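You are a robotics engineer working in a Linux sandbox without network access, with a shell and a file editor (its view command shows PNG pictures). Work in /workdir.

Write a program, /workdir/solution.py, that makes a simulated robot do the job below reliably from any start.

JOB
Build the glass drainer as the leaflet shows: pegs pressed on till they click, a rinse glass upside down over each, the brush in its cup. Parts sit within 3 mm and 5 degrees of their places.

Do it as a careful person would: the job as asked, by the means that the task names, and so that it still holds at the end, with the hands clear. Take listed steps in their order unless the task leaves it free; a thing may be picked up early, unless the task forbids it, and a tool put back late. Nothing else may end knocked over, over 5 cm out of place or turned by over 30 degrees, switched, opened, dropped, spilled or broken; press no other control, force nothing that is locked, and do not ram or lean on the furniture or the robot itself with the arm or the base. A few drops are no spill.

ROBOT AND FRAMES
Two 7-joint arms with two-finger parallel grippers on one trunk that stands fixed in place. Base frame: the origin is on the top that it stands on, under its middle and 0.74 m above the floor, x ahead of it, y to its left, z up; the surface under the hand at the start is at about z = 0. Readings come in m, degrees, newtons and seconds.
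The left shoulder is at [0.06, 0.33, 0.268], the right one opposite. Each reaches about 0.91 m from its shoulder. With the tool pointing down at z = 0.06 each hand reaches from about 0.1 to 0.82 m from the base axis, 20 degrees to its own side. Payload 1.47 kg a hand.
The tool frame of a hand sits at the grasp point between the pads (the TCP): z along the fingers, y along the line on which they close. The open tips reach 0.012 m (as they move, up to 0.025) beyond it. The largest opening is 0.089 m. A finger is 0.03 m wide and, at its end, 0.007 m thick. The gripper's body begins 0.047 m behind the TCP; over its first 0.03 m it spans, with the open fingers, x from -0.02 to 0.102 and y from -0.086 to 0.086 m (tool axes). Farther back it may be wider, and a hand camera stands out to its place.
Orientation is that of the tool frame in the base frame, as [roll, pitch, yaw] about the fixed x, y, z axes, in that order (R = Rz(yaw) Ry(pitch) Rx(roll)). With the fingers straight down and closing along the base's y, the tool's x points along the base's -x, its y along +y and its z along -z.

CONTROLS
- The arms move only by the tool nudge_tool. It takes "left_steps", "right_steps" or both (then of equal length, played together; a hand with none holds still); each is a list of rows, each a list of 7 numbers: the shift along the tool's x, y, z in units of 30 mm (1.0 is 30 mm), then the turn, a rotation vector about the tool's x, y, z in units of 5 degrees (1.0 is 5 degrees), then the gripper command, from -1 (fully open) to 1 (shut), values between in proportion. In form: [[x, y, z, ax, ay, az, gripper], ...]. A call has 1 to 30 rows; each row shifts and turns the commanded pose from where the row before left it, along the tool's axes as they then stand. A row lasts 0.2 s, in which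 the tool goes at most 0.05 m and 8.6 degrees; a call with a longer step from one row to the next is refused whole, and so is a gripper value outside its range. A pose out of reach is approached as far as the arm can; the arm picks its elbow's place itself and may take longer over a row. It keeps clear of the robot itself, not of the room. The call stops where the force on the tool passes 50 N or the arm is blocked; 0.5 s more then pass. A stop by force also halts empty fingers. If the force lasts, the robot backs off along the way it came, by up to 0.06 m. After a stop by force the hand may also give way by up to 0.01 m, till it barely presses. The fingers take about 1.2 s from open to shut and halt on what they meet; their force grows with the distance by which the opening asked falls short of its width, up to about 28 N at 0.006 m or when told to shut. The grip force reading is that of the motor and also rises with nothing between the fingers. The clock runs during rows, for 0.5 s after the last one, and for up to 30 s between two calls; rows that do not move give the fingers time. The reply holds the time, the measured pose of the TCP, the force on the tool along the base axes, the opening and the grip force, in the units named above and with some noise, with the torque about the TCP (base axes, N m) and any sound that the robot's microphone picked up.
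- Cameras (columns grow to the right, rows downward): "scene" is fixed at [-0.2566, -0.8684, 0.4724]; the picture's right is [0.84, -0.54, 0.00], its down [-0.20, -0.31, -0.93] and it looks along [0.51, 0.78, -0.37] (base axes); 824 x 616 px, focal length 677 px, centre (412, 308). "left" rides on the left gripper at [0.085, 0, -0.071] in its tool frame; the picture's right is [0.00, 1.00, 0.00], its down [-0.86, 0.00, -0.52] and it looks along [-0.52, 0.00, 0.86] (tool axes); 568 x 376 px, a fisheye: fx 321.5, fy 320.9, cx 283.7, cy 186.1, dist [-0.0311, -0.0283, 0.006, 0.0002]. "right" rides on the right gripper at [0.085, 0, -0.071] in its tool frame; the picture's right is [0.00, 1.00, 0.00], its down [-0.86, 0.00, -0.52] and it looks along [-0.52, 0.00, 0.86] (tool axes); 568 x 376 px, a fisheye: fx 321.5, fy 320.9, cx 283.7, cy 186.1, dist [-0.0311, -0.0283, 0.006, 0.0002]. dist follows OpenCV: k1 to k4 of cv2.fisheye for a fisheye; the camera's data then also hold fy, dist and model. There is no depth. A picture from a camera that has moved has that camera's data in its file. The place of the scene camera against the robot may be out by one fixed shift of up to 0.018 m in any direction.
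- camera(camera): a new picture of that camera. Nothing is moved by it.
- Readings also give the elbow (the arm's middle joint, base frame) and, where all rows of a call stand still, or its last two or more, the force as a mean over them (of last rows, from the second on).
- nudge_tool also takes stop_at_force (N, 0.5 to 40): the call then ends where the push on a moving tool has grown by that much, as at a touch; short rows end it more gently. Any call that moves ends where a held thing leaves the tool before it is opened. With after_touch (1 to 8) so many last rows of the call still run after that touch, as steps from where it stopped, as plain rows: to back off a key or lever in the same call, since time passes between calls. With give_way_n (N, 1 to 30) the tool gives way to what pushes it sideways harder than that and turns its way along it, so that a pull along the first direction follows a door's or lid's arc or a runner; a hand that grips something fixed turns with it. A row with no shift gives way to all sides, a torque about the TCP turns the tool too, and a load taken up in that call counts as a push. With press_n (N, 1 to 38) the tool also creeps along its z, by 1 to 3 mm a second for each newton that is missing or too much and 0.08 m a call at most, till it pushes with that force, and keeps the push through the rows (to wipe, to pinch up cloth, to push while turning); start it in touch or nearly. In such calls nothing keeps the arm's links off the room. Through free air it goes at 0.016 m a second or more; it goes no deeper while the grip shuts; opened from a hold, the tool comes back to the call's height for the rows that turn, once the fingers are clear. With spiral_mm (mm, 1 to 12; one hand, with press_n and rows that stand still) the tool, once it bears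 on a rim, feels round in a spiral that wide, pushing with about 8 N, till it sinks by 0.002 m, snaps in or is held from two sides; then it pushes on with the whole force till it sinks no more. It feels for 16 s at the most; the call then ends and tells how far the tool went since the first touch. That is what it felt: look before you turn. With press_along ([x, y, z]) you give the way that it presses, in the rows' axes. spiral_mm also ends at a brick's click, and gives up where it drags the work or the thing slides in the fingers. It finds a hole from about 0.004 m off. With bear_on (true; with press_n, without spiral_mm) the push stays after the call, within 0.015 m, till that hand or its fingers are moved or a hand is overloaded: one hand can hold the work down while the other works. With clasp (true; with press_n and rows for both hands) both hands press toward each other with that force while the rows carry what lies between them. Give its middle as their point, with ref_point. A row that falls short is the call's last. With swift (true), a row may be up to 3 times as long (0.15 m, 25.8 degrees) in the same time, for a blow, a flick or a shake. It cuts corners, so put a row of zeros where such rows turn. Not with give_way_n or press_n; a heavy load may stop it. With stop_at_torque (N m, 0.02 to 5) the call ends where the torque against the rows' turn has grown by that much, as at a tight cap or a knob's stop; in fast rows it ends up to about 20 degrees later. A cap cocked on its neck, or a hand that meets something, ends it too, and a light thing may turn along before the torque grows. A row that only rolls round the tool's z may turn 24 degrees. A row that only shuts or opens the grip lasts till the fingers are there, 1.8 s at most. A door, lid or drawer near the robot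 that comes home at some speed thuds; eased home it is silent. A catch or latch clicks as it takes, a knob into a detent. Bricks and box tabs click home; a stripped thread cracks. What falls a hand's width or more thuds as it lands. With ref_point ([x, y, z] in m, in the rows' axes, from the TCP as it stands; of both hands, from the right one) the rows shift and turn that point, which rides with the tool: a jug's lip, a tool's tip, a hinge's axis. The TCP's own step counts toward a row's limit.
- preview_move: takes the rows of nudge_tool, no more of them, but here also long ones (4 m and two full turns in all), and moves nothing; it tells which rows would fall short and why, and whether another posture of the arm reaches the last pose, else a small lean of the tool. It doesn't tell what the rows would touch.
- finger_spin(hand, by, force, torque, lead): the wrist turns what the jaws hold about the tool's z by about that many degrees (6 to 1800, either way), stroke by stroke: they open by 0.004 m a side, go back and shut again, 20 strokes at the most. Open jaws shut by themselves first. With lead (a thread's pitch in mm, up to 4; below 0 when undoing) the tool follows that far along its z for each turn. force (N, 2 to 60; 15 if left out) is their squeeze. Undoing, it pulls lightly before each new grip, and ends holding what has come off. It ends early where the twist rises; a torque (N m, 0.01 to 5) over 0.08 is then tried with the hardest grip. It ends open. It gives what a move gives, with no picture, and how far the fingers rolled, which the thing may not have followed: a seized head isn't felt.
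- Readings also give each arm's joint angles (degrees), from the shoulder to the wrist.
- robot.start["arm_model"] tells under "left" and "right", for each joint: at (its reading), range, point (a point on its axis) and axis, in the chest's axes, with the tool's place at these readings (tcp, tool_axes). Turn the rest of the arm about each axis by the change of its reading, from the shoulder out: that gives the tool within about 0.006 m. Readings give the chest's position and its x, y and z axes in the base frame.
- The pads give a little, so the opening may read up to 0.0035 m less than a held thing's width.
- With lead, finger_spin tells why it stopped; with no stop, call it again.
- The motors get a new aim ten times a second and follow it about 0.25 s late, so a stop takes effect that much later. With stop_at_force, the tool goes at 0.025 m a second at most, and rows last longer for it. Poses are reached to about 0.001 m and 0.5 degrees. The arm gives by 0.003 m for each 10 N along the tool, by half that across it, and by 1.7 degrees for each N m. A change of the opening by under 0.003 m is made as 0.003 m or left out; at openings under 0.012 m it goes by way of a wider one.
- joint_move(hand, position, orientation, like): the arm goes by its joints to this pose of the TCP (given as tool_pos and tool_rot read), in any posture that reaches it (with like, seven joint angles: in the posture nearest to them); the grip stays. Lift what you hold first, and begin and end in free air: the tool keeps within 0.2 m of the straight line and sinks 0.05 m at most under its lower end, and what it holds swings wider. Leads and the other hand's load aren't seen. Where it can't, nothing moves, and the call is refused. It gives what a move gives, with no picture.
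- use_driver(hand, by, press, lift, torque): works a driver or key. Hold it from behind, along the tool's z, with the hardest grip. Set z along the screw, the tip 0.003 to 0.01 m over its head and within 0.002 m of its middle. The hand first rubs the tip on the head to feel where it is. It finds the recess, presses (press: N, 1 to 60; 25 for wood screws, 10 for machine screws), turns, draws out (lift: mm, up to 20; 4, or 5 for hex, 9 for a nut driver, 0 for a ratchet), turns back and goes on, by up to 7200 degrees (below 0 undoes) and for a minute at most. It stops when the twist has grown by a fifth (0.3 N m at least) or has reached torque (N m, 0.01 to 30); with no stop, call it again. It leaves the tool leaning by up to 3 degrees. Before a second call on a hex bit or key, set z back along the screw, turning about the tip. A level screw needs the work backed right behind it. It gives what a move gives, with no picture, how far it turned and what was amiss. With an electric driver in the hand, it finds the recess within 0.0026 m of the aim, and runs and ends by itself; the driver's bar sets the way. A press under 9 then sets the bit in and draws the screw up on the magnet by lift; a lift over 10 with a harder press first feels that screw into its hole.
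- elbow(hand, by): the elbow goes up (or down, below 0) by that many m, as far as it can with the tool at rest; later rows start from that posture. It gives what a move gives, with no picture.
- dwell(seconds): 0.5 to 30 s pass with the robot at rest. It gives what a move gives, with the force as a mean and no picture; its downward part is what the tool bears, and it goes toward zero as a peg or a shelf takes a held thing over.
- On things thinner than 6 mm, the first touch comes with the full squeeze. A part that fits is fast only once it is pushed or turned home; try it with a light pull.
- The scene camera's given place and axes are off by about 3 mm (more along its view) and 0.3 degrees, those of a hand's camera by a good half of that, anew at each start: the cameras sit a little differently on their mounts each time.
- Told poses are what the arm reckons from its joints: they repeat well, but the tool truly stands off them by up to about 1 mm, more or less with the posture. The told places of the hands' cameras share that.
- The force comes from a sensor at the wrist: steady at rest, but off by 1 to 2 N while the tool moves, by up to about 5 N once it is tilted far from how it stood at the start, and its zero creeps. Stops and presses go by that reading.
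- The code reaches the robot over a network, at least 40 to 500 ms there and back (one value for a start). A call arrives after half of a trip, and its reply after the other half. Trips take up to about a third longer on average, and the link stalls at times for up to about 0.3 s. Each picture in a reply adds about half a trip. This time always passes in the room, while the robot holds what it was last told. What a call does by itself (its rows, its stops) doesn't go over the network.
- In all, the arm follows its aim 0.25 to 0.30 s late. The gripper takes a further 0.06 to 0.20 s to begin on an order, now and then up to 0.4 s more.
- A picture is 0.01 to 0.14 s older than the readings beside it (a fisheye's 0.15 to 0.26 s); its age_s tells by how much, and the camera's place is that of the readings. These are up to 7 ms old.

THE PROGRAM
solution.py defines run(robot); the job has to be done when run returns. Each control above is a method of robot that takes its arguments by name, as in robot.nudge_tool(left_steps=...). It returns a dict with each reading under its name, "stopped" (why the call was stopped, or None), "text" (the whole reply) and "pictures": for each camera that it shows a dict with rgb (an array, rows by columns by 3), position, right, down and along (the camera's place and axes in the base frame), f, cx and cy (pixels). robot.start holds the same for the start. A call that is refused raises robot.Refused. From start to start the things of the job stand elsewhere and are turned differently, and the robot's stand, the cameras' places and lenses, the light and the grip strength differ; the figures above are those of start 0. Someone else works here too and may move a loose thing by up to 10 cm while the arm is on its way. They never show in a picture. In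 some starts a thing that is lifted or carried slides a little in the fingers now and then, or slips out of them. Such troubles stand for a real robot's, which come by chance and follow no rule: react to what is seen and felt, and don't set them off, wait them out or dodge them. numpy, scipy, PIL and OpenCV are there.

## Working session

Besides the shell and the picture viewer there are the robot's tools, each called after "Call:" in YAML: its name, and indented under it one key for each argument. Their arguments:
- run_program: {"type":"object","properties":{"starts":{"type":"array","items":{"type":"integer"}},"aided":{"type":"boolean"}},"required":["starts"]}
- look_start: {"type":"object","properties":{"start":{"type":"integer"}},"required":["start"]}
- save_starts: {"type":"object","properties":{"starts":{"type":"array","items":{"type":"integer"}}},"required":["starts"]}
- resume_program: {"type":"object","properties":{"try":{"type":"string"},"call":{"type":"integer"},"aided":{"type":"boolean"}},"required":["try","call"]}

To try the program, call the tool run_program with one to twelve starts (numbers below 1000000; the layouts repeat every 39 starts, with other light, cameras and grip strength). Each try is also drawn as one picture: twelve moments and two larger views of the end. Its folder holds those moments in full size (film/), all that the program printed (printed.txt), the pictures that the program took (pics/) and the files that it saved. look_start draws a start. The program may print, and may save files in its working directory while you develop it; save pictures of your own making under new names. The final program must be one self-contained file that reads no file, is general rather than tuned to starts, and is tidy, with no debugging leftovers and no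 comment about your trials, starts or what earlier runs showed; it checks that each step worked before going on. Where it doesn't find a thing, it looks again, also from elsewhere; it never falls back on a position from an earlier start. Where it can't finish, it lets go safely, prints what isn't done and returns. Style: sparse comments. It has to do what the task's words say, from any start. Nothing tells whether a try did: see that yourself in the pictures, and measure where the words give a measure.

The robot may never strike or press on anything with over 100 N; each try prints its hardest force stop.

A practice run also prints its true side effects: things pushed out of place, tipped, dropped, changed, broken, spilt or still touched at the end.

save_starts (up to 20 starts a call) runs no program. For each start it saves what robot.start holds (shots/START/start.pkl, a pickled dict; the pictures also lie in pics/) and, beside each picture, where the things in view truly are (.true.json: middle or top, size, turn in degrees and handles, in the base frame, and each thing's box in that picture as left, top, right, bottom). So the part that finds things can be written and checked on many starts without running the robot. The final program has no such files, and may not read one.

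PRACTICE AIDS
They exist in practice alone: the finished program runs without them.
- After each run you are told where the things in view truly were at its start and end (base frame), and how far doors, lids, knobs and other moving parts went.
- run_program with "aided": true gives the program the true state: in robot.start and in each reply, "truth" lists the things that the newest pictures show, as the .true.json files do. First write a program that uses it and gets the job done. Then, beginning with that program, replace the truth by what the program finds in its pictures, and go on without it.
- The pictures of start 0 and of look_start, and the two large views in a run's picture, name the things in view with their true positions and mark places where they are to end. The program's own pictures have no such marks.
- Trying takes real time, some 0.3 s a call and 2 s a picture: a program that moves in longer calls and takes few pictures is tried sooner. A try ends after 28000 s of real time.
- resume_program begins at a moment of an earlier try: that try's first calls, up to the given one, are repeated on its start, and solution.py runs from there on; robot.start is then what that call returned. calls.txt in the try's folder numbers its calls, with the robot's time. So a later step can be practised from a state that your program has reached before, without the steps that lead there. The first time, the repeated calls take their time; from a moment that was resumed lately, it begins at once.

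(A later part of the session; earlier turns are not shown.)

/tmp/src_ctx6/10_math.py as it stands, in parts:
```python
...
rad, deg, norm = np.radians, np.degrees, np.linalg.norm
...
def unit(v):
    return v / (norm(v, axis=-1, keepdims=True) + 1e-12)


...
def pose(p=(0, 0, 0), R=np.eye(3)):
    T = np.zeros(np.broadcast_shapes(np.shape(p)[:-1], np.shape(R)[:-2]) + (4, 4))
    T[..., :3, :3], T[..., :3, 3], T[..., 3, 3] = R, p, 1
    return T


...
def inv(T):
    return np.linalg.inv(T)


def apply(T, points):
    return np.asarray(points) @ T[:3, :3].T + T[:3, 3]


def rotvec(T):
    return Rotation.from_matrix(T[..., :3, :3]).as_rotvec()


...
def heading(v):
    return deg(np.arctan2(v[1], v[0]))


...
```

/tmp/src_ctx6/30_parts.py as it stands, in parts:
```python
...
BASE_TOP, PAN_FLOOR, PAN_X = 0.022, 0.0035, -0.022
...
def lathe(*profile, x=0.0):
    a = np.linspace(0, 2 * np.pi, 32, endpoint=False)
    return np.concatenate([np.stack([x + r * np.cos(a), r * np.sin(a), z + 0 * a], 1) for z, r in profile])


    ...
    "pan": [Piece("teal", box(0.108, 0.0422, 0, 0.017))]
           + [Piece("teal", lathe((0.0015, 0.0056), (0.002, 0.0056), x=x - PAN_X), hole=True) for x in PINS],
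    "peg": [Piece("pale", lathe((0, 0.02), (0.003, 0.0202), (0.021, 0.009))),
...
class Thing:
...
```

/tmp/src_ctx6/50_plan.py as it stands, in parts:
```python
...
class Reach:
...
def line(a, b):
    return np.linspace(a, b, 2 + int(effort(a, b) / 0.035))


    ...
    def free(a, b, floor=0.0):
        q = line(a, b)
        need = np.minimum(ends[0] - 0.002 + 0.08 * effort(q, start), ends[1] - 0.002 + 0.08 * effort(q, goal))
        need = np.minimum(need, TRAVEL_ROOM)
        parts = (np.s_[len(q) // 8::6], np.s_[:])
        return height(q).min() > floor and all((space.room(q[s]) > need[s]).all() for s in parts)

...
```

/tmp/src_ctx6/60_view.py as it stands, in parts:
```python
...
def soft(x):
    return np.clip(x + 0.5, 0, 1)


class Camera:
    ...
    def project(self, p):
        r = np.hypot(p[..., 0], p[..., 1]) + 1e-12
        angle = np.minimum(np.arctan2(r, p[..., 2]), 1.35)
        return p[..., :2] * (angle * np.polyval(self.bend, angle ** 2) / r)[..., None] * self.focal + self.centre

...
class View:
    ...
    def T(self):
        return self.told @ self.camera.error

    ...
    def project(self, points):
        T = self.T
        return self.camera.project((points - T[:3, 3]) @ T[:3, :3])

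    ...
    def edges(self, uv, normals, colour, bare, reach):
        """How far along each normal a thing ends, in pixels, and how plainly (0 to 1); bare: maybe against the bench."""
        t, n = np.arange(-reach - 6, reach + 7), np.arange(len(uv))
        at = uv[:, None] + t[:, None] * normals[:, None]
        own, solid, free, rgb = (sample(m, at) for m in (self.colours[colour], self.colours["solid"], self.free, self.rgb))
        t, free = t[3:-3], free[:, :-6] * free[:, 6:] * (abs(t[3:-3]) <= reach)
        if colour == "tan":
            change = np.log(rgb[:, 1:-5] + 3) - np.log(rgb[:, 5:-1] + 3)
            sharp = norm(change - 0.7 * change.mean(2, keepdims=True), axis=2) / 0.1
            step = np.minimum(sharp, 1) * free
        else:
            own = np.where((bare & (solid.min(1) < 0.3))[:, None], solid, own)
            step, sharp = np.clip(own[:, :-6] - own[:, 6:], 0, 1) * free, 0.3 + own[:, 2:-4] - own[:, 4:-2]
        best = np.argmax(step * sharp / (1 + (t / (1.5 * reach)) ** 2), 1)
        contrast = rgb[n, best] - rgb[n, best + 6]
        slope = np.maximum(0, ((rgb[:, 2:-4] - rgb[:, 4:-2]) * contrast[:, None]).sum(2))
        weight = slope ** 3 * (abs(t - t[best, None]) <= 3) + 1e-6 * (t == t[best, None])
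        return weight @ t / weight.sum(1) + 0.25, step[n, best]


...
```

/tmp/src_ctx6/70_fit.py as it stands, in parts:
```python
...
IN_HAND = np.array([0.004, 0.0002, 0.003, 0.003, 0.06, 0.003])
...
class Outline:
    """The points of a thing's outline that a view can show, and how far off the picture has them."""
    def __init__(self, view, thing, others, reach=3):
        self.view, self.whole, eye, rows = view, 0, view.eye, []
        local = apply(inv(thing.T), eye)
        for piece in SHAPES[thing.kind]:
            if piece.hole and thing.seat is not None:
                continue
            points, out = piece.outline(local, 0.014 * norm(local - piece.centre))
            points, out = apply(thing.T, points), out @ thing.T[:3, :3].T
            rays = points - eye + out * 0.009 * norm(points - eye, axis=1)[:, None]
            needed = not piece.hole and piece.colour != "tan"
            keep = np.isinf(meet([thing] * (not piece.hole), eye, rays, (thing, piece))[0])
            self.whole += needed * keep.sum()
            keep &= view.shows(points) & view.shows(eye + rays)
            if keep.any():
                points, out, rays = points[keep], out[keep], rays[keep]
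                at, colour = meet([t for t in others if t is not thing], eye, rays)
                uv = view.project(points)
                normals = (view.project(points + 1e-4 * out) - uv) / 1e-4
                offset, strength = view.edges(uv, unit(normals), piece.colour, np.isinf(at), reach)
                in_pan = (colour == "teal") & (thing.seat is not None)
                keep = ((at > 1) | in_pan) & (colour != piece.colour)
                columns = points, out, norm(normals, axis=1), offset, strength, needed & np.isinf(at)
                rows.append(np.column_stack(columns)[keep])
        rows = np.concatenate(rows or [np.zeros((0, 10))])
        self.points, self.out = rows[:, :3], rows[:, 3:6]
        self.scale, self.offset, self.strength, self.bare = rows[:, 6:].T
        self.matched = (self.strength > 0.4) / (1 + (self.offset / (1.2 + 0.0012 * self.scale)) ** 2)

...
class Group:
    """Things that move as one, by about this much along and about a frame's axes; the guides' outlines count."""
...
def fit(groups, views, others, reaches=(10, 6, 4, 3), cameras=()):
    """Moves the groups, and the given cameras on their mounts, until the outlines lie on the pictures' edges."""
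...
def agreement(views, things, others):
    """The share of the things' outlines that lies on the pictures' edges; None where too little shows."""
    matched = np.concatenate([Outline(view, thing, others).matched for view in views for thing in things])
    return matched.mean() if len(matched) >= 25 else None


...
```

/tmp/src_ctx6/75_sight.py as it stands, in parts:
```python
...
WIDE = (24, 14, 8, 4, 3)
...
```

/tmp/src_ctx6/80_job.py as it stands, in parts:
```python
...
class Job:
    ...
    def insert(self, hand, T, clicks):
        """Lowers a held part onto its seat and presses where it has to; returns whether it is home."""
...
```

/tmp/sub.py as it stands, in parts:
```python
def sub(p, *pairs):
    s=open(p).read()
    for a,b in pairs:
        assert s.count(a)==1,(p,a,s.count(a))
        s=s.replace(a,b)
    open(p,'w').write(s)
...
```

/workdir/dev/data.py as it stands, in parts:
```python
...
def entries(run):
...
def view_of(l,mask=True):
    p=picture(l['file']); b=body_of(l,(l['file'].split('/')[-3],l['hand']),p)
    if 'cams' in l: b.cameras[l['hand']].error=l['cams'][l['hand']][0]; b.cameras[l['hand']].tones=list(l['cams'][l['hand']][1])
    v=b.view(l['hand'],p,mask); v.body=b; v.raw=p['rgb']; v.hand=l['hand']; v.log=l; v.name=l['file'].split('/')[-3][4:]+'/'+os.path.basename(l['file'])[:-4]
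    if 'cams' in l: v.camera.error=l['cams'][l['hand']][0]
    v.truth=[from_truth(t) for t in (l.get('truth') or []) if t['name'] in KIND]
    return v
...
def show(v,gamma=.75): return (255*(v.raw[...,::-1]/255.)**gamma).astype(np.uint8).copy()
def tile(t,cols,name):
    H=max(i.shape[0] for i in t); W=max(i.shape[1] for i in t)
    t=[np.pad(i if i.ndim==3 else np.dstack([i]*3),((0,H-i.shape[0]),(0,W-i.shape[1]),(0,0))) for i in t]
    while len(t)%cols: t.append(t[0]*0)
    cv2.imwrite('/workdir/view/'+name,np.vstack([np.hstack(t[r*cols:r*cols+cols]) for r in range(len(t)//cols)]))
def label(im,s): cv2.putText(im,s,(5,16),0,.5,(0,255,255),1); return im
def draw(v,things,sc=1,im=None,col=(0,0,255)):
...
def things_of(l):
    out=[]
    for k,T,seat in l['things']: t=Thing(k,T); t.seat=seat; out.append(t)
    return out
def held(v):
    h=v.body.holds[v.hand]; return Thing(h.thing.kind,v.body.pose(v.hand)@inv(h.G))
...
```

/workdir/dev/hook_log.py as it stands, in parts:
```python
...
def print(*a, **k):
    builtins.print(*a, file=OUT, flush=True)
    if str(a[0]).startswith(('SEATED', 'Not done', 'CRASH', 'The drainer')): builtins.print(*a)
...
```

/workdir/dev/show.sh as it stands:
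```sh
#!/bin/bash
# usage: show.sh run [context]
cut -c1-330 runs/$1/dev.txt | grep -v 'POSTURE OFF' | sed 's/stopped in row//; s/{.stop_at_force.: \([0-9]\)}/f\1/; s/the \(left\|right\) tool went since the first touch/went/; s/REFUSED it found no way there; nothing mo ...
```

```bash
cd /workdir; dev/show.sh 022_start19 8 3 | cut -c1-260 | head -70
```

```text
#94 t198 nudge l insert<seat {'press_n': 8, 'spiral_mm': 4} p[0.234, 0.1476, 0.0689] F[1.2, 1.6, 6.9] w0.084 went: [-0.0015, -0.0021, -0.0002]
  inserted False 28.0
  #97 hold pan moved [0.2, 0.0, 6.5] 2.3deg err[0.2, 1.1, -2.4] 0.1deg was err[0.2, 1.0, 4.2] -0.2deg
  #97 base moved [0.0, 0.0, 0.0] 0.0deg match -1 err[-1.0, 1.2, -15.0] -0.2deg
#100 t204 nudge l lower<insert f4 p[0.2345, 0.1504, 0.0712] F[0.2, 0.4, -0.9] w0.084  2 (left hand): touch
#101 t208 nudge l insert<seat {'press_n': 7} p[0.2351, 0.1494, 0.0683] F[-0.7, 1.2, 5.3] w0.084 
#102 t224 nudge l insert<seat {'press_n': 8, 'spiral_mm': 4} p[0.2344, 0.1473, 0.0684] F[1.6, 2.1, 6.8] w0.084 went: [-0.0009, -0.0021, -0.0002]
  inserted False 21.2
MISHAP the pan did not go home
  #104 eased left [ 0. -0. 30.] 0.009 -> 0.039
  #112 hold pan moved [-0.1, 0.4, 0.4] 3.1deg err[1.1, 0.4, -3.3] -0.0deg was err[0.8, 0.1, -2.9] 0.0deg
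#116 t246 nudge l lower<set_down f3 p[0.2931, -0.1978, 0.0235] F[-0.1, 0.4, 0.0] w0.084  9 (left hand): touch
--
  #142 confirm pan ev 0.72 moved 2.1 0.0deg err[1.8, 0.1, -0.5] -0.1deg
  #144 t289 clasp pan 0.084 [ 0.3   -0.2    0.016]
  #153 hold pan moved [-3.2, -0.5, 4.6] 0.3deg err[-1.6, -1.0, -0.1] 0.0deg was err[1.0, 0.9, 4.5] -0.1deg
  #153 base moved [0.0, 0.0, 0.0] 0.0deg match -1 err[0.1, -1.0, -15.0] -0.0deg
#156 t304 nudge r lower<insert f4 p[0.271, 0.1878, 0.0622] F[-0.4, -0.1, -0.9] w0.084  3 (right hand): touch
#157 t308 nudge r insert<seat {'press_n': 7} p[0.2715, 0.1876, 0.0583] F[-1.7, -1.4, -1.2] w0.084 
#158 t326 nudge r insert<seat {'press_n': 8, 'spiral_mm': 4} p[0.271, 0.1811, 0.0399] F[-0.8, 8.7, 4.3] w0.084 went: [-0.0006, -0.0063, -0.0022]
  inserted True -2.8
MISHAP the right arm stopped short
  #168 inspect match 0.88 err[0.3, 0.6, -15.0] -0.4deg
#188 searched 4 ba[0.255,0.166] pe[0.384,0.32] pe[0.439,0.27] le[0.519,0.064] pe[0.233,0.339] gl[0.016,0.17] gl[0.132,-0.076] br[0.134,-0.203] gl[0.149,0.229] missing []
== #188 t375 advance ('peg', 2)
  way right peg [0.439 0.27  0.014] tilt 15 stop [ 0.34 -0.22] cost 4.3
  #195 confirm peg ev 0.99 moved 1.3 1.1deg err[1.2, -0.8, 0.3] tilt 102/102
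--
  #392 hold peg moved [-0.1, 0.1, 0.7] 0.4deg err[-1.0, -0.7, -1.4] tilt 0/0 was err[-1.0, -0.6, -0.7] tilt 0/0
  #392 base moved [-0.5, 1.2, 0.0] 0.1deg match 0.83 err[0.3, 0.3, -15.0] 0.0deg
#395 t766 nudge l lower<insert f4 p[0.3205, 0.2306, 0.0901] F[-0.8, 0.7, -0.4] w0.0167  3 (left hand): touch
#396 t770 nudge l insert<seat {'press_n': 30, 'spiral_mm': 4} p[0.3205, 0.2306, 0.0757] F[-0.3, 0.6, 0.1] w0.0167 went: [-0.0007, 0.0003, -0.013] heard: snap  3 (left hand): it sank and bears again, or is held from two sides
  inserted True -1.5
  #404 inspect match 0.81 err[0.6, 0.2, -15.0] -0.2deg
== #404 t781 advance ('glass', 2)
  way right glass [0.016 0.17  0.036] tilt 0 second cost 0.6
MISHAP the right arm finds no free way
== #406 t801 advance ('glass', 2)
  way right glass [0.016 0.17  0.036] tilt 0 second cost 0.6
MISHAP the right arm finds no free way
== #407 t816 advance ('glass', 2)
  way right glass [0.016 0.17  0.036] tilt 0 second cost 0.6
  #419 confirm glass ev 0.99 moved 0.6 0.0deg err[0.6, 1.9, 0.0] tilt 0/0
  #422 confirm glass ev 0.98 moved 0.2 0.0deg err[0.5, 1.9, 0.0] tilt 0/0
  #424 t862 clasp glass 0.0564 [0.016 0.171 0.07 ]
#434 REFUSED {'hand': 'left', 'position': [-0.079, 0.464, 0.6], 'orientation': [122.721, -64.705, 143.968], 'like': [114.965, -46.578, 4.91, 124.015, 88.725, 157.323, -67.985]} [[131.8, -33.8, 5.8, 104.6, 45.6, 134.3, -51.5], [80.7, -14.1, -0.2, 155.2, -124.4,
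MISHAP the left arm did not get where it was sent
  #444 hold glass moved [0.0, -0.1, 0.4] 0.1deg err[1.8, -0.9, 0.7] tilt 0/1 was err[1.8, -0.7, 1.2] tilt 0/1
#448 t907 nudge r lower<set_down f3 p[0.3205, -0.1995, 0.0708] F[0.2, 0.7, 0.3] w0.0559  6 (right hand): touch
== #452 t911 advance ('glass', 2)
  way left glass [ 0.32  -0.2    0.036] tilt 0 second cost 0.0
  #465 confirm glass ev 0.98 moved 3.1 0.0deg err[-0.4, 1.3, 0.0] tilt 0/0
  #468 confirm glass ev 0.97 moved 0.5 0.0deg err[-0.3, 0.9, 0.0] tilt 0/0
  #470 t956 clasp glass 0.0564 [ 0.318 -0.197  0.07 ]
MISHAP the right arm finds no free way
  #485 hold glass moved [-0.5, -0.0, 1.2] 0.3deg err[0.6, 1.5, -0.8] tilt 0/1 was err[0.1, 1.4, 0.4] tilt 0/1
#489 t990 nudge l lower<set_down f3 p[0.3196, -0.2007, 0.0703] F[-0.4, 1.0, -0.2] w0.0559  8 (left hand): touch
== #493 t994 advance ('glass', 2)
```

```bash
cd /workdir; sed -n 1,45p runs/022_start19/dev.txt | cut -c1-300; cat > /tmp/a.py <<'EOF'
import sys; sys.path.insert(0,'/workdir/dev')
from data import *
L=entries('022_start19')
t=[]
for l in L:
    if l['holds'] and any(h and h[0]=='pan' for h in l['holds'].values()) and l['n']<160:
        v=view_of(l,False); im=draw(v,[held(v)]+[t for t in things_of(l) if t.kind=='base']); t.append(label(im,str(l['n'])))
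        print(l['n'],[ (o['name'],o['centre'],o['tilt'],o['yaw']) for o in l['truth'] if 'pan' in o['name'] or 'base' in o['name']], v.body.pose(v.hand)[:3,2].round(2))
tile(t,3,'a.png')
EOF
python3 /tmp/a.py
```

```text
surveyed 16 pa[0.416,0.466] ba[0.253,0.17] pe[0.384,0.321] pe[0.439,0.27] le[0.519,0.064] pe[0.233,0.339] gl[0.016,0.17] gl[0.132,-0.076] gl[0.149,0.229] br[0.134,-0.203] missing [] ['err[-0.3, 0.5, -15.0] -0.2deg']
== #62 t114 advance ('pan', 0)
  way left pan [0.416 0.466 0.009] tilt 0  cost 2.2
  #67 confirm pan ev 0.69 moved 4.5 0.1deg err[1.7, -3.1, -0.5] 0.2deg
  #70 confirm pan ev 0.65 moved 0.2 0.4deg err[1.7, -3.4, -0.5] 0.6deg
  #72 t134 clasp pan 0.084 [0.418 0.462 0.016]
  #81 hold pan moved [-5.1, 0.4, 2.5] 0.5deg err[0.0, 1.5, -2.7] 0.3deg was err[-3.3, -2.4, -0.2] 0.7deg
  #81 base moved [0.0, 0.0, 0.0] 0.0deg match -1 err[-0.3, 0.5, -15.0] -0.2deg
#84 t150 nudge l lower<insert {'stop_at_force': 4} p[0.234, 0.1508, 0.0651] F[-0.2, 0.2, -0.8] w0.084 stopped in row 2 (left hand): touch
  lowered 24.6
#85 t154 nudge l insert<seat {'press_n': 7} p[0.2347, 0.1501, 0.0623] F[-1.5, 1.9, 8.4] w0.084 
#86 t171 nudge l insert<seat {'press_n': 8, 'spiral_mm': 4} p[0.2342, 0.1501, 0.0624] F[-0.4, 1.5, 7.9] w0.084 the left tool went since the first touch: [-0.0005, 0.0, 0.0001]
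  inserted False 21.9
  #89 hold pan moved [0.2, 0.2, 0.6] 1.9deg err[0.1, 1.1, -2.8] -0.4deg was err[0.4, 1.1, -2.3] -0.3deg
  #89 base moved [0.0, 0.0, 0.0] 0.0deg match -1 err[-0.3, 0.5, -15.0] -0.2deg
#92 t177 nudge l lower<insert {'stop_at_force': 4} p[0.2347, 0.1503, 0.0703] F[0.0, 0.2, -0.9] w0.084 stopped in row 2 (left hand): touch
  lowered 29.4
#93 t181 nudge l insert<seat {'press_n': 7} p[0.2355, 0.1497, 0.0692] F[-0.7, 1.0, 5.2] w0.084 
#94 t198 nudge l insert<seat {'press_n': 8, 'spiral_mm': 4} p[0.234, 0.1476, 0.0689] F[1.2, 1.6, 6.9] w0.084 the left tool went since the first touch: [-0.0015, -0.0021, -0.0002]
  inserted False 28.0
  #97 hold pan moved [0.2, 0.0, 6.5] 2.3deg err[0.2, 1.1, -2.4] 0.1deg was err[0.2, 1.0, 4.2] -0.2deg
  #97 base moved [0.0, 0.0, 0.0] 0.0deg match -1 err[-1.0, 1.2, -15.0] -0.2deg
#100 t204 nudge l lower<insert {'stop_at_force': 4} p[0.2345, 0.1504, 0.0712] F[0.2, 0.4, -0.9] w0.084 stopped in row 2 (left hand): touch
  lowered 24.0
#101 t208 nudge l insert<seat {'press_n': 7} p[0.2351, 0.1494, 0.0683] F[-0.7, 1.2, 5.3] w0.084 
#102 t224 nudge l insert<seat {'press_n': 8, 'spiral_mm': 4} p[0.2344, 0.1473, 0.0684] F[1.6, 2.1, 6.8] w0.084 the left tool went since the first touch: [-0.0009, -0.0021, -0.0002]
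  inserted False 21.2
MISHAP the pan did not go home
  #104 eased left [ 0. -0. 30.] 0.009 -> 0.039
  #112 hold pan moved [-0.1, 0.4, 0.4] 3.1deg err[1.1, 0.4, -3.3] -0.0deg was err[0.8, 0.1, -2.9] 0.0deg
#116 t246 nudge l lower<set_down {'stop_at_force': 3} p[0.2931, -0.1978, 0.0235] F[-0.1, 0.4, 0.0] w0.084 stopped in row 9 (left hand): touch
  lowered -1.7
  #133 inspect match 0.95 err[0.1, -1.0, -15.0] -0.0deg
== #133 t272 advance ('pan', 0)
  way right pan [ 0.297 -0.199  0.008] tilt 0  cost 0.7
  #139 confirm pan ev 0.73 moved 1.5 0.0deg err[-0.0, 1.2, -0.5] -0.0deg
  #142 confirm pan ev 0.72 moved 2.1 0.0deg err[1.8, 0.1, -0.5] -0.1deg
  #144 t289 clasp pan 0.084 [ 0.3   -0.2    0.016]
  #153 hold pan moved [-3.2, -0.5, 4.6] 0.3deg err[-1.6, -1.0, -0.1] 0.0deg was err[1.0, 0.9, 4.5] -0.1deg
  #153 base moved [0.0, 0.0, 0.0] 0.0deg match -1 err[0.1, -1.0, -15.0] -0.0deg
#156 t304 nudge r lower<insert {'stop_at_force': 4} p[0.271, 0.1878, 0.0622] F[-0.4, -0.1, -0.9] w0.084 stopped in row 3 (right hand): touch
  lowered 19.5
#157 t308 nudge r insert<seat {'press_n': 7} p[0.2715, 0.1876, 0.0583] F[-1.7, -1.4, -1.2] w0.084 
#158 t326 nudge r insert<seat {'press_n': 8, 'spiral_mm': 4} p[0.271, 0.1811, 0.0399] F[-0.8, 8.7, 4.3] w0.084 the right tool went since the first touch: [-0.0006, -0.0063, -0.0022]
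  inserted True -2.8
81 [('drip pan', [0.241, 0.157, 0.09], 0, -136.0), ('drainer base', [0.254, 0.17, 0.024], 0, -135.0)] [ 0.  0. -1.]
89 [('drip pan', [0.236, 0.154, 0.086], 1, -134.0), ('drainer base', [0.254, 0.17, 0.024], 0, -135.0)] [ 0.    0.01 -1.  ]
97 [('drip pan', [0.236, 0.155, 0.076], 2, -135.0), ('drainer base', [0.255, 0.17, 0.024], 0, -135.0)] [ 0.02  0.02 -1.  ]
112 [('drip pan', [0.299, -0.2, 0.071], 2, 150.0), ('drainer base', [0.255, 0.17, 0.024], 0, -135.0)] [ 0.06 -0.04 -1.  ]
153 [('drip pan', [0.269, 0.185, 0.086], 0, -135.0), ('drainer base', [0.255, 0.17, 0.024], 0, -135.0)] [-0.  0. -1.]
```

View /workdir/view/a.png

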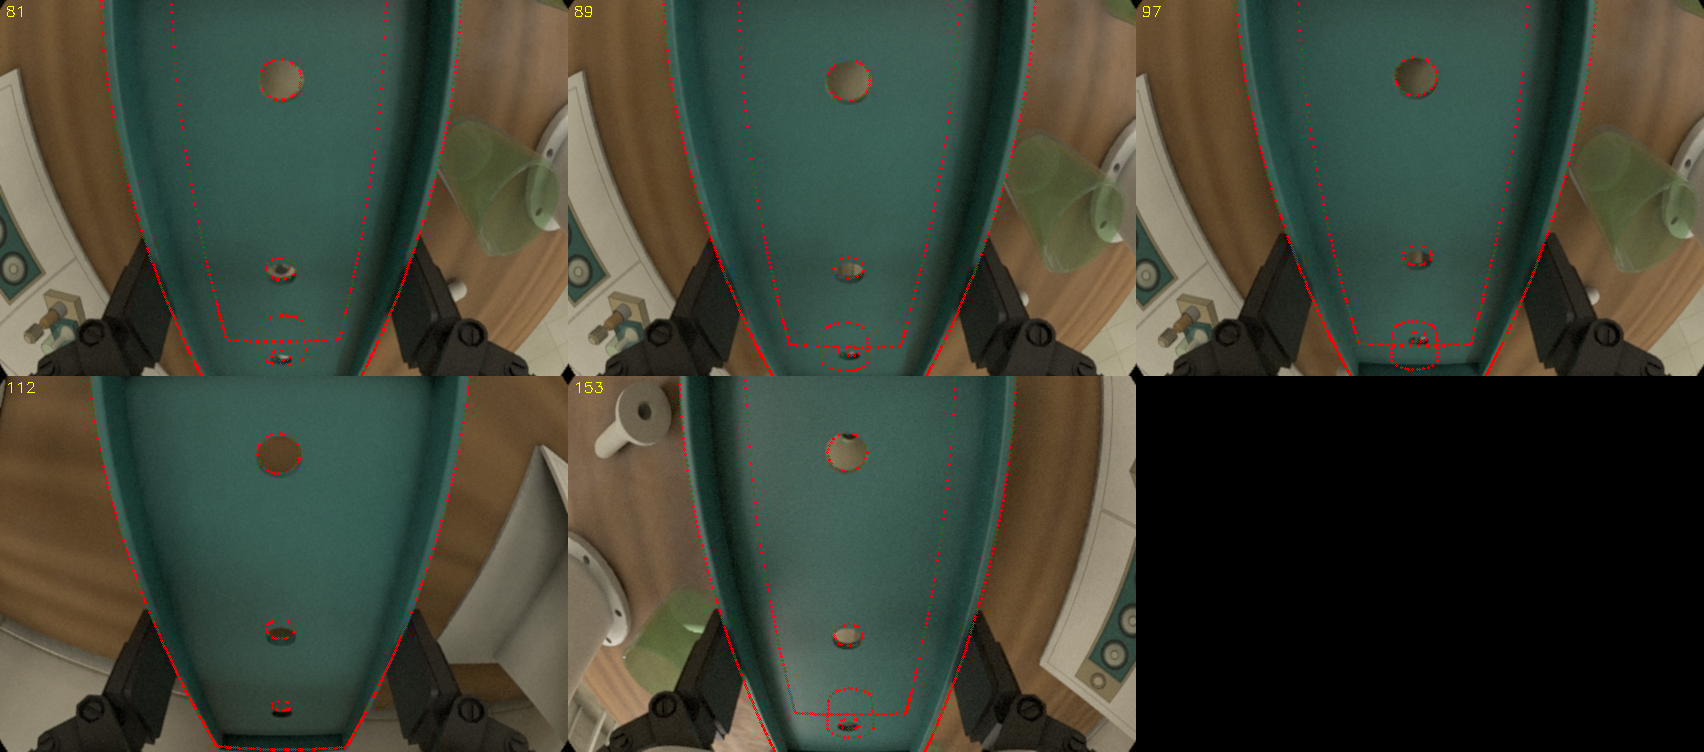

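```bash
cd /workdir; for r in runs/019* runs/022*; do echo "$r $(grep -E 'way .* pan|confirm pan|hold pan|lowered|inserted|press_n' $r/dev.txt | awk '/inserted True/{print; exit} {print}' | sed -E 's/ +#[0-9]+ confirm pan ev [0-9.]+ moved [0-9.]+ [0-9.]+deg/C/; s/ +#[0-9]+ hold pan moved/H/; s/was err.*//; s/^#.*(press_n.: [0-9]+).*/P/; s/ +way (left|right).*tilt/\1/; s/cost.*//' | tr '\n' ' ' | tr -s ' ' | cut -c1-330)"; done
```

```text
runs/019_start1 left 0 C err[0.6, -0.3, -0.5] 0.1deg C err[0.4, -0.2, -0.5] 0.1deg H [-0.4, 0.1, 5.1] 0.4deg err[0.4, -0.7, -0.2] -0.1deg lowered 0.0 inserted True 0.0 
runs/019_start10 right 0 #78 confirm pan ev -0.50 moved 0.0 0.0deg err[-39.8, -34.1, -0.5] 0.1deg right 0 #81 confirm pan ev -0.50 moved 0.0 0.0deg err[-39.8, -34.1, -0.5] 0.1deg right 0 C err[3.6, 1.9, -0.5] -0.2deg C err[4.4, 2.5, -0.5] -0.4deg H [-5.3, 0.2, 1.4] 0.8deg err[0.3, 0.4, -1.1] -1.3deg lowered 22.6 P P inserted True -0.0 
runs/019_start11 left 0 C err[-0.1, 1.2, -0.5] 0.1deg C err[0.0, 1.1, -0.5] 0.1deg H [-0.2, 0.2, -0.0] 0.1deg err[0.1, 0.6, -0.5] -0.1deg lowered -0.3 inserted True -0.3 
runs/019_start16 left 0 C err[0.4, -1.0, -0.5] -0.6deg C err[0.2, -1.1, -0.5] -0.5deg H [0.3, 0.2, -0.8] 0.6deg err[-0.4, -0.4, 0.2] -0.2deg lowered 1.5 inserted True 1.5 
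runs/019_start21 left 0 C err[0.1, 0.3, -0.5] 0.0deg C err[0.8, -0.0, -0.5] 0.0deg H [-0.2, -0.1, 0.3] 0.1deg err[-0.2, 0.3, -0.6] 0.0deg lowered -0.4 inserted True -0.4 
runs/019_start29 left 0 C err[1.5, 1.3, -0.5] 0.2deg C err[1.1, 1.0, -0.5] 0.2deg H [-1.5, -0.2, 1.1] 0.2deg err[0.9, 0.1, -0.5] 0.2deg lowered -0.3 inserted True -0.3 
runs/019_start3 left 0 C err[2.8, -0.6, -0.5] 0.2deg C err[2.9, 0.1, -0.5] 0.1deg H [-3.0, 0.3, 2.2] 0.4deg err[0.3, -1.1, -1.6] -0.3deg lowered -0.8 inserted True -0.8 
runs/019_start4 left 0 C err[1.7, 0.6, -0.5] -0.4deg C err[1.5, 0.3, -0.5] -0.4deg H [-0.3, 0.3, 0.1] 0.2deg err[0.2, -1.4, -0.6] 0.3deg lowered 19.4 P inserted True -0.3 
runs/019_start5 left 0 C err[0.2, -0.2, -0.5] 0.3deg C err[-0.0, -0.6, -0.5] 0.3deg H [-0.2, 0.0, 0.1] 0.1deg err[-0.2, 0.1, -0.3] 0.0deg lowered 0.2 inserted True 0.2 
runs/019_start6 left 0 C err[0.4, -0.2, -0.5] -0.1deg C err[0.3, -0.3, -0.5] -0.1deg H [0.0, 0.0, 0.0] 0.0deg err[-4.2, 2.8, -3.0] 8.2deg lowered -2.7 right 0 right 0 C err[0.9, -0.5, -0.5] 0.4deg C err[1.3, -0.3, -0.5] 0.4deg H [-0.5, 0.3, 0.6] 0.1deg err[0.1, -0.2, 0.2] -0.1deg lowered -0.1 inserted True -0.1 
runs/019_start7 left 0 C err[1.7, 0.1, -0.5] 0.4deg C err[0.1, 1.0, -0.5] 0.4deg H [-0.0, -0.0, 0.7] 0.1deg err[-0.3, 0.2, -0.2] -0.0deg lowered -0.3 inserted True -0.3 
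runs/019_start9 left 0 C err[-2.6, -1.0, -0.5] 0.6deg C err[-2.5, -1.2, -0.5] 0.4deg H [-3.5, 0.3, 2.1] 0.4deg err[-0.8, 0.7, -1.4] -0.3deg lowered -0.5 inserted True -0.5 
runs/022_start12 left 15 C err[2.7, -1.9, -0.5] -0.1deg C err[3.1, -2.2, -0.5] -0.2deg H [-3.5, 0.3, 2.5] 0.2deg err[0.1, 0.2, -0.6] -0.2deg lowered -0.7 inserted True -0.7 
runs/022_start13 left 0 C err[0.4, 0.2, -0.5] -0.2deg C err[0.2, -0.1, -0.5] -0.1deg H [0.0, 0.1, 3.8] 0.3deg err[0.0, -0.1, -0.8] -0.1deg lowered -0.8 inserted True -0.8 
runs/022_start14 left 0 C err[2.5, -0.9, -0.5] -0.5deg C err[2.4, -1.0, -0.5] -0.5deg H [-3.1, -0.3, 1.3] 0.5deg err[0.2, 0.2, -0.7] 0.4deg lowered -1.0 inserted True -1.0 
runs/022_start15 left 0 C err[-1.3, 1.1, -0.5] -0.3deg C err[-0.4, 0.2, -0.5] -0.3deg H [-0.7, 0.2, 0.4] 0.1deg err[0.6, 0.3, -0.2] 0.1deg lowered -0.3 inserted True -0.3 
runs/022_start17 left 0 C err[1.8, -0.2, -0.5] 0.5deg C err[1.3, -0.2, -0.5] 0.4deg H [-1.4, 0.0, 0.7] 0.0deg err[-0.6, -1.0, -0.6] 0.2deg lowered -0.3 inserted True -0.3 
runs/022_start18 left 0 C err[2.3, 0.3, -0.5] 0.1deg C err[2.0, 0.1, -0.5] 0.1deg H [-1.6, 0.2, 1.1] 0.1deg err[0.1, 0.2, -0.9] 0.2deg lowered -0.9 inserted True -0.9 
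runs/022_start19 left 0 C err[1.7, -3.1, -0.5] 0.2deg C err[1.7, -3.4, -0.5] 0.6deg H [-5.1, 0.4, 2.5] 0.5deg err[0.0, 1.5, -2.7] 0.3deg lowered 24.6 P P inserted False 21.9 H [0.2, 0.2, 0.6] 1.9deg err[0.1, 1.1, -2.8] -0.4deg lowered 29.4 P P inserted False 28.0 H [0.2, 0.0, 6.5] 2.3deg err[0.2, 1.1, -2.4] 0.1deg lowered 24.0 P P inserted False
runs/022_start22 left 0 #104 confirm pan ev -1.00 moved 0.0 0.0deg err[38.5, -62.7, -0.5] 0.0deg right 0 C err[1.7, 1.1, -0.5] -0.5deg C err[2.2, 1.6, -0.5] -0.4deg H [-3.2, 0.4, 14.6] 1.2deg err[-0.4, 1.3, -1.3] -0.1deg lowered -0.6 inserted True -0.6 
runs/022_start5 left 0 C err[1.0, 0.5, -0.5] 0.3deg C err[0.9, 0.5, -0.5] 0.3deg left 0 C err[1.0, 0.9, -0.5] 0.3deg C err[1.3, 1.5, -0.5] 0.4deg H [-0.3, -0.0, 0.6] 0.0deg err[0.6, 0.6, 0.0] 0.2deg lowered -0.4 inserted True -0.4 
runs/022_start6 left 15 C err[-0.4, -0.4, -0.5] -0.1deg C err[-0.9, -1.0, -0.5] -0.1deg H [-0.8, 0.2, 8.6] 0.8deg err[1.8, -1.6, -0.9] -0.2deg lowered 2.3 inserted True 2.3 
runs/022_start7 left 0 C err[0.8, 0.1, -0.5] 0.3deg C err[-0.1, 0.9, -0.5] 0.4deg H [0.0, 0.1, 0.1] 0.0deg err[0.4, -0.1, -0.3] 0.1deg lowered -0.4 inserted True -0.4 
runs/022_start8 left 0 C err[1.9, -0.6, -0.5] -0.3deg C err[1.7, -0.7, -0.5] -0.3deg H [0.3, 0.2, 4.6] 1.2deg err[-1.0, -1.0, 0.9] -0.1deg lowered 1.8 inserted True 1.8 
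```

```bash
cd /workdir; cat > /tmp/a.py <<'EOF'
import sys; sys.path.insert(0,'/workdir/dev')
from data import *
t=[]
for r in ('019_start10','022_start12','022_start19','022_start13'):
    L=entries(r)
    C=[l for l in L if 'confirm' in l['who']]
    k=next(i for i,l in enumerate(L) if any(h and h[0]=='pan' for h in l['holds'].values()))
    for l in L[k-2:k]:
        v=view_of(l); tr=[t for t in v.truth if t.kind=='pan'][0]
        th=Thing('pan',tr.T.copy()); fit([Group([th])],[v],[th])
        im=draw(v,[tr],col=(0,255,0)); draw(v,[th],im=im); t.append(label(im,r+' '+str(l['n'])))
        print(r,l['n'],[o['size'] for o in l['truth'] if 'pan' in o['name']], ((inv(tr.T)@th.T)[:3,3]*1000).round(1), (v.camera.error[:3,3]*1000).round(1), deg(rotvec(v.camera.error)).round(2), (apply(inv(tr.T),v.eye)*1000).round())
tile(t[1::2],2,'a.png')
EOF
python3 /tmp/a.py
```

```text
019_start10 84 [[0.216, 0.084, 0.017]] [ 3.2 -1.1  0. ] [-0.3  0.4  1.5] [ 0.12 -0.02  0.11] [ 86.   0. 161.]
019_start10 87 [[0.216, 0.084, 0.017]] [ 5.2 -1.   0. ] [-0.3  0.4  1.5] [ 0.12 -0.02  0.11] [ 88.  -1. 126.]
022_start12 67 [[0.216, 0.084, 0.017]] [ 3.3 -0.3  0. ] [0.4 0.1 0.4] [0.08 0.17 0.1 ] [105.  -3. 140.]
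022_start12 70 [[0.216, 0.084, 0.017]] [ 3.6 -0.3  0. ] [0.4 0.1 0.4] [0.08 0.17 0.1 ] [108.  -1. 106.]
022_start19 67 [[0.216, 0.084, 0.017]] [ 3.2 -1.   0. ] [2.4 0.6 2.6] [ 0.07 -0.03  0.23] [ 84.  -2. 160.]
022_start19 70 [[0.216, 0.084, 0.017]] [ 3.  -0.7  0. ] [2.4 0.6 2.6] [ 0.07 -0.03  0.23] [ 87.  -3. 126.]
022_start13 72 [[0.216, 0.084, 0.017]] [ 0.4 -0.2  0. ] [ 0.1 -0.8  3.7] [0.01 0.18 0.01] [-82.   1. 158.]
022_start13 75 [[0.216, 0.084, 0.017]] [ 0.  -0.2 -0. ] [ 0.1 -0.8  3.7] [0.01 0.18 0.01] [-83.  -0. 124.]
```

View /workdir/view/a.png

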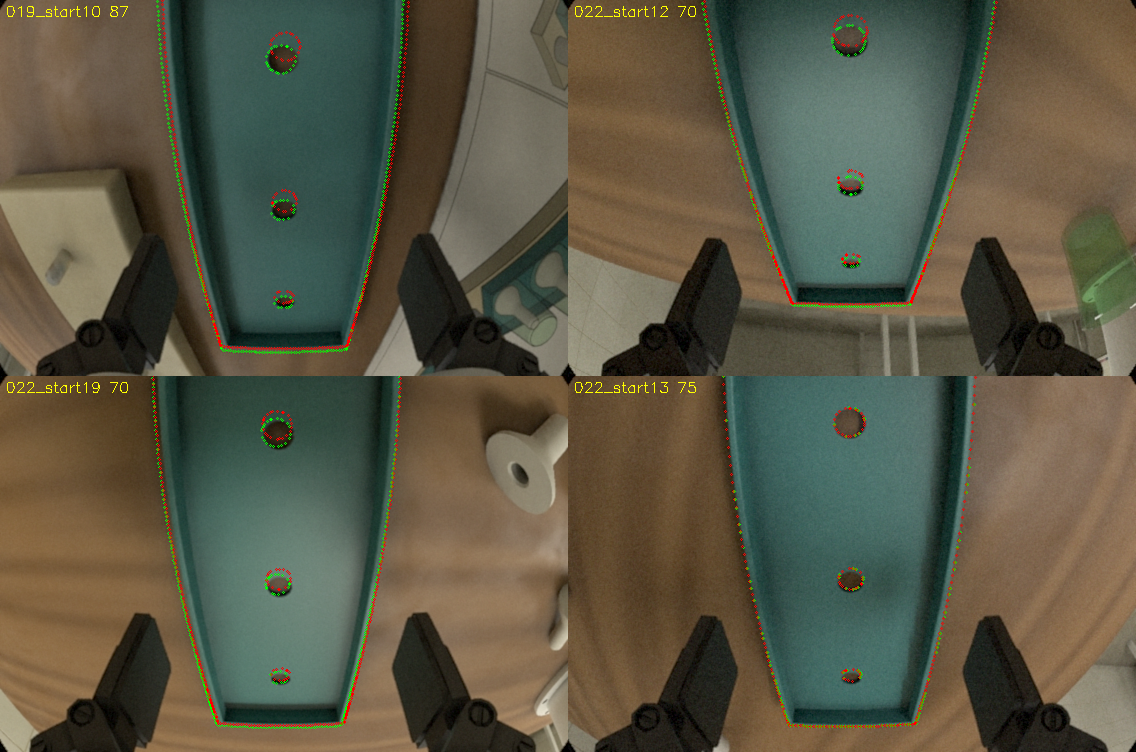

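```bash
cd /workdir; cat > /tmp/a.py <<'EOF'
import sys; sys.path.insert(0,'/workdir/dev')
from data import *
t=[]
for r in ('019_start10','022_start12','022_start19'):
    L=entries(r)
    k=next(i for i,l in enumerate(L) if any(h and h[0]=='pan' for h in l['holds'].values()))
    for l in L[k-1:k]:
        v=view_of(l); tr=[t for t in v.truth if t.kind=='pan'][0]
        o=Outline(v,tr,[tr],10); sc=3
        im=cv2.resize(show(v,.6),None,fx=sc,fy=sc,interpolation=cv2.INTER_CUBIC)
        m=cv2.resize((np.dstack([v.colours['teal'],v.colours['solid'],v.colours['solid']*0])*255).astype(np.uint8),None,fx=sc,fy=sc)
        uv=v.project(o.points); n=unit(v.project(o.points+1e-4*o.out)-uv)
        for I in (im,m):
          for a,b,s in zip(uv,uv+n*o.offset[:,None],o.strength):
            a,b=[tuple(np.round((p+.5)*sc-.5).astype(int).tolist()) for p in (a,b)]
            cv2.circle(I,a,1,(255,255,255),-1)
            if s>.3: cv2.line(I,a,b,(0,0,255),1); cv2.circle(I,b,2,(0,0,255),-1)
        t+= [im[:,235*sc:335*sc],m[:,235*sc:335*sc]]
tile(t,6,'a.png')
EOF
python3 /tmp/a.py
```

```text
(no output)
```

View /workdir/view/a.png

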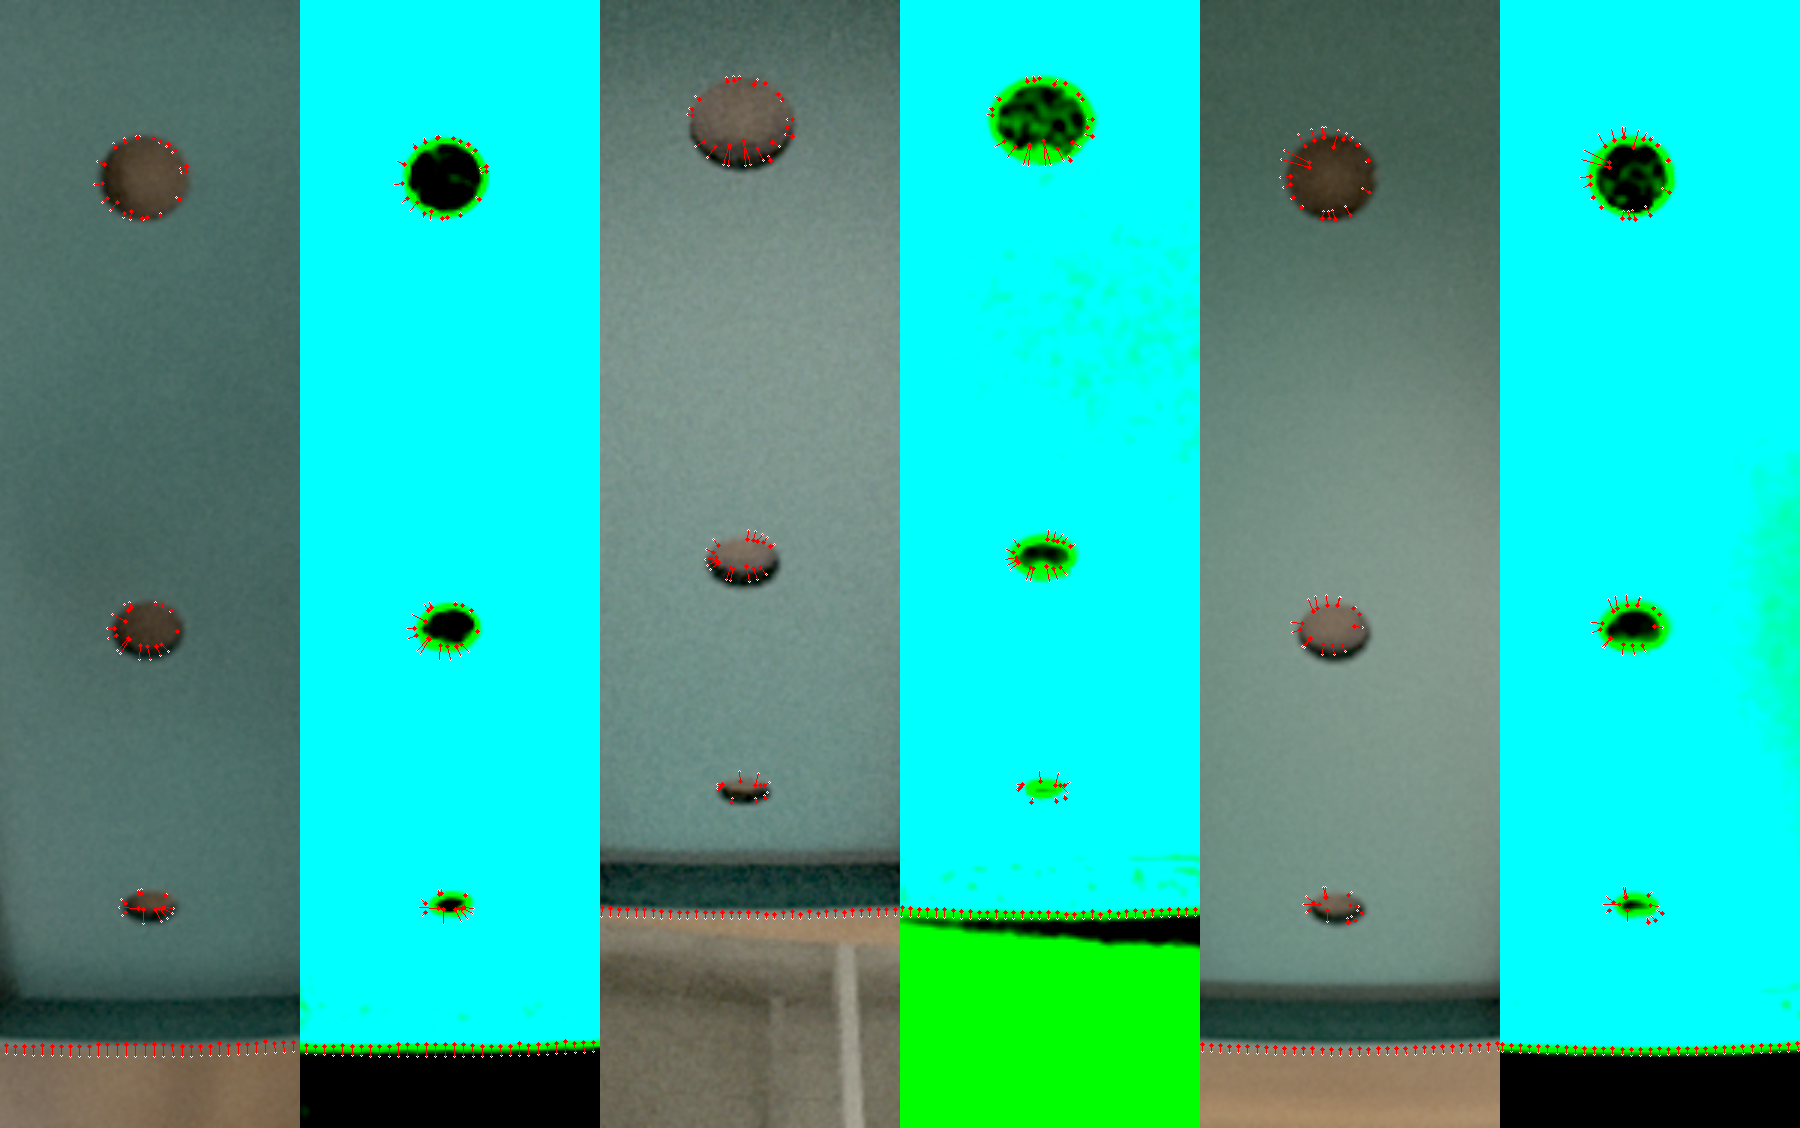

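```bash
cd /workdir; cat > dev/pan.py <<'EOF'
import sys; sys.path.insert(0,'/workdir/dev')
from data import *
C=[];H=[]
for r in sorted(os.listdir('runs')):
    if not r.startswith(('019','022')+tuple(sys.argv[1:])): continue
    L=entries(r)
    k=next((i for i,l in enumerate(L) if any(h and h[0]=='pan' for h in l['holds'].values())),None)
    if k is None: continue
    out=r
    for l in L[k-2:k]:
        if 'confirm' not in l['who']: continue
        v=view_of(l); o=[t for t in l['truth'] if 'pan' in t['name']][0]
        th=[t for t in things_of(l) if t.kind=='pan'][0]; fit([Group([th])],[v],[th])
        F=th.T[:3,:3]*np.sign(apply(inv(th.T),v.eye)[0])
        e=[*((th.middle-o['centre'])@F*1000)[:2],(heading(th.T[:3,0])-o['yaw']+90)%180-90]; C.append(e); out+=' C%s %.2f'%(np.round(e,1).tolist(),agreement([v],[th],[]))
    l=L[k]; v=view_of(l,False); o=[t for t in l['truth'] if 'pan' in t['name']][0]; th=held(v); tool=v.body.pose(v.hand)
    for reaches in (WIDE,(6,4,3)): fit([Group([th],tool,IN_HAND)],[v],[],reaches)
    e=[*((th.middle-o['centre']-[0,0,.0005])@tool[:3,:3]*1000)]
    if norm(e)<5: H.append(e)
    out+=' H%s %.2f'%(np.round(e,1).tolist(),agreement([v],[th],[]))
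    if os.environ.get('V'): print(out)
for n,a in (('C',C),('H',H)): a=np.array(a); print(n,len(a),'mean',a.mean(0).round(2),'sd',a.std(0).round(2),'max',abs(a).max(0).round(1))
EOF
time python3 dev/pan.py
```

```text
C 48 mean [ 0.92 -0.28  0.01] sd [1.69 0.73 0.32] max [5.  2.5 0.6]
H 23 mean [-0.63  0.32  1.46] sd [0.73 0.57 0.67] max [2.1 1.5 3.2]
real	0m8.482s
user	0m8.084s
sys	0m0.284s
```

```bash
cd /workdir; sed -i 's/-\[0,0,.0005\]/+[0,0,.0005]/' dev/pan.py; python3 dev/pan.py; cp src/60_view.py /tmp/60.bak; cp src/30_parts.py /tmp/30.bak; cp src/70_fit.py /tmp/70.bak
cat > /tmp/e.py <<'EOF'
exec(open('/tmp/sub.py').read())
sub('src/60_view.py',("""        contrast = rgb[n, best] - rgb[n, best + 6]
""","""        contrast = rgb[n, best] - rgb[n, best + 6]
        if colour == "teal":
            contrast -= contrast.mean(1, keepdims=True)
"""))
EOF
python3 /tmp/e.py; python3 dev/pan.py
cat > /tmp/e.py <<'EOF'
exec(open('/tmp/sub.py').read())
sub('src/60_view.py',("""        if colour == "tan":
""","""        if colour == "hole":
            like = np.minimum.accumulate(soft((0.2 - norm(np.log((rgb + 3) / (rgb[:, :1] + 3)), axis=2)) / 0.2), 1)
            offset = like.sum(1) - reach - 6.25
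            return offset, (abs(offset) < reach) * free[:, reach + 3] * own[:, 0]
        if colour == "tan":
"""),('self.colours[colour], self.colours["solid"]','self.colours["teal" if colour == "hole" else colour], self.colours["solid"]'))
sub('src/70_fit.py',("unit(normals), piece.colour,",'unit(normals), "hole" if piece.hole else piece.colour,'))
sub('src/30_parts.py',("lathe((0.0015, 0.0056), (0.002, 0.0056)","lathe((PAN_FLOOR - 0.0004, 0.006), (PAN_FLOOR, 0.006)"))
EOF
python3 /tmp/e.py; python3 dev/pan.py
```

```text
C 48 mean [ 0.92 -0.28  0.01] sd [1.69 0.73 0.32] max [5.  2.5 0.6]
H 23 mean [-0.65  0.32  0.47] sd [0.76 0.57 0.67] max [2.4 1.5 2.2]
C 48 mean [ 0.05 -0.28  0.  ] sd [1.23 0.73 0.32] max [3.7 2.5 0.6]
H 23 mean [-0.91  0.33  0.42] sd [0.74 0.58 0.66] max [2.6 1.5 2.2]
C 48 mean [-0.5  -0.27  0.  ] sd [0.79 0.72 0.31] max [2.  2.5 0.5]
H 23 mean [-0.84  0.33  0.19] sd [0.69 0.58 0.69] max [2.2 1.5 1.9]
```

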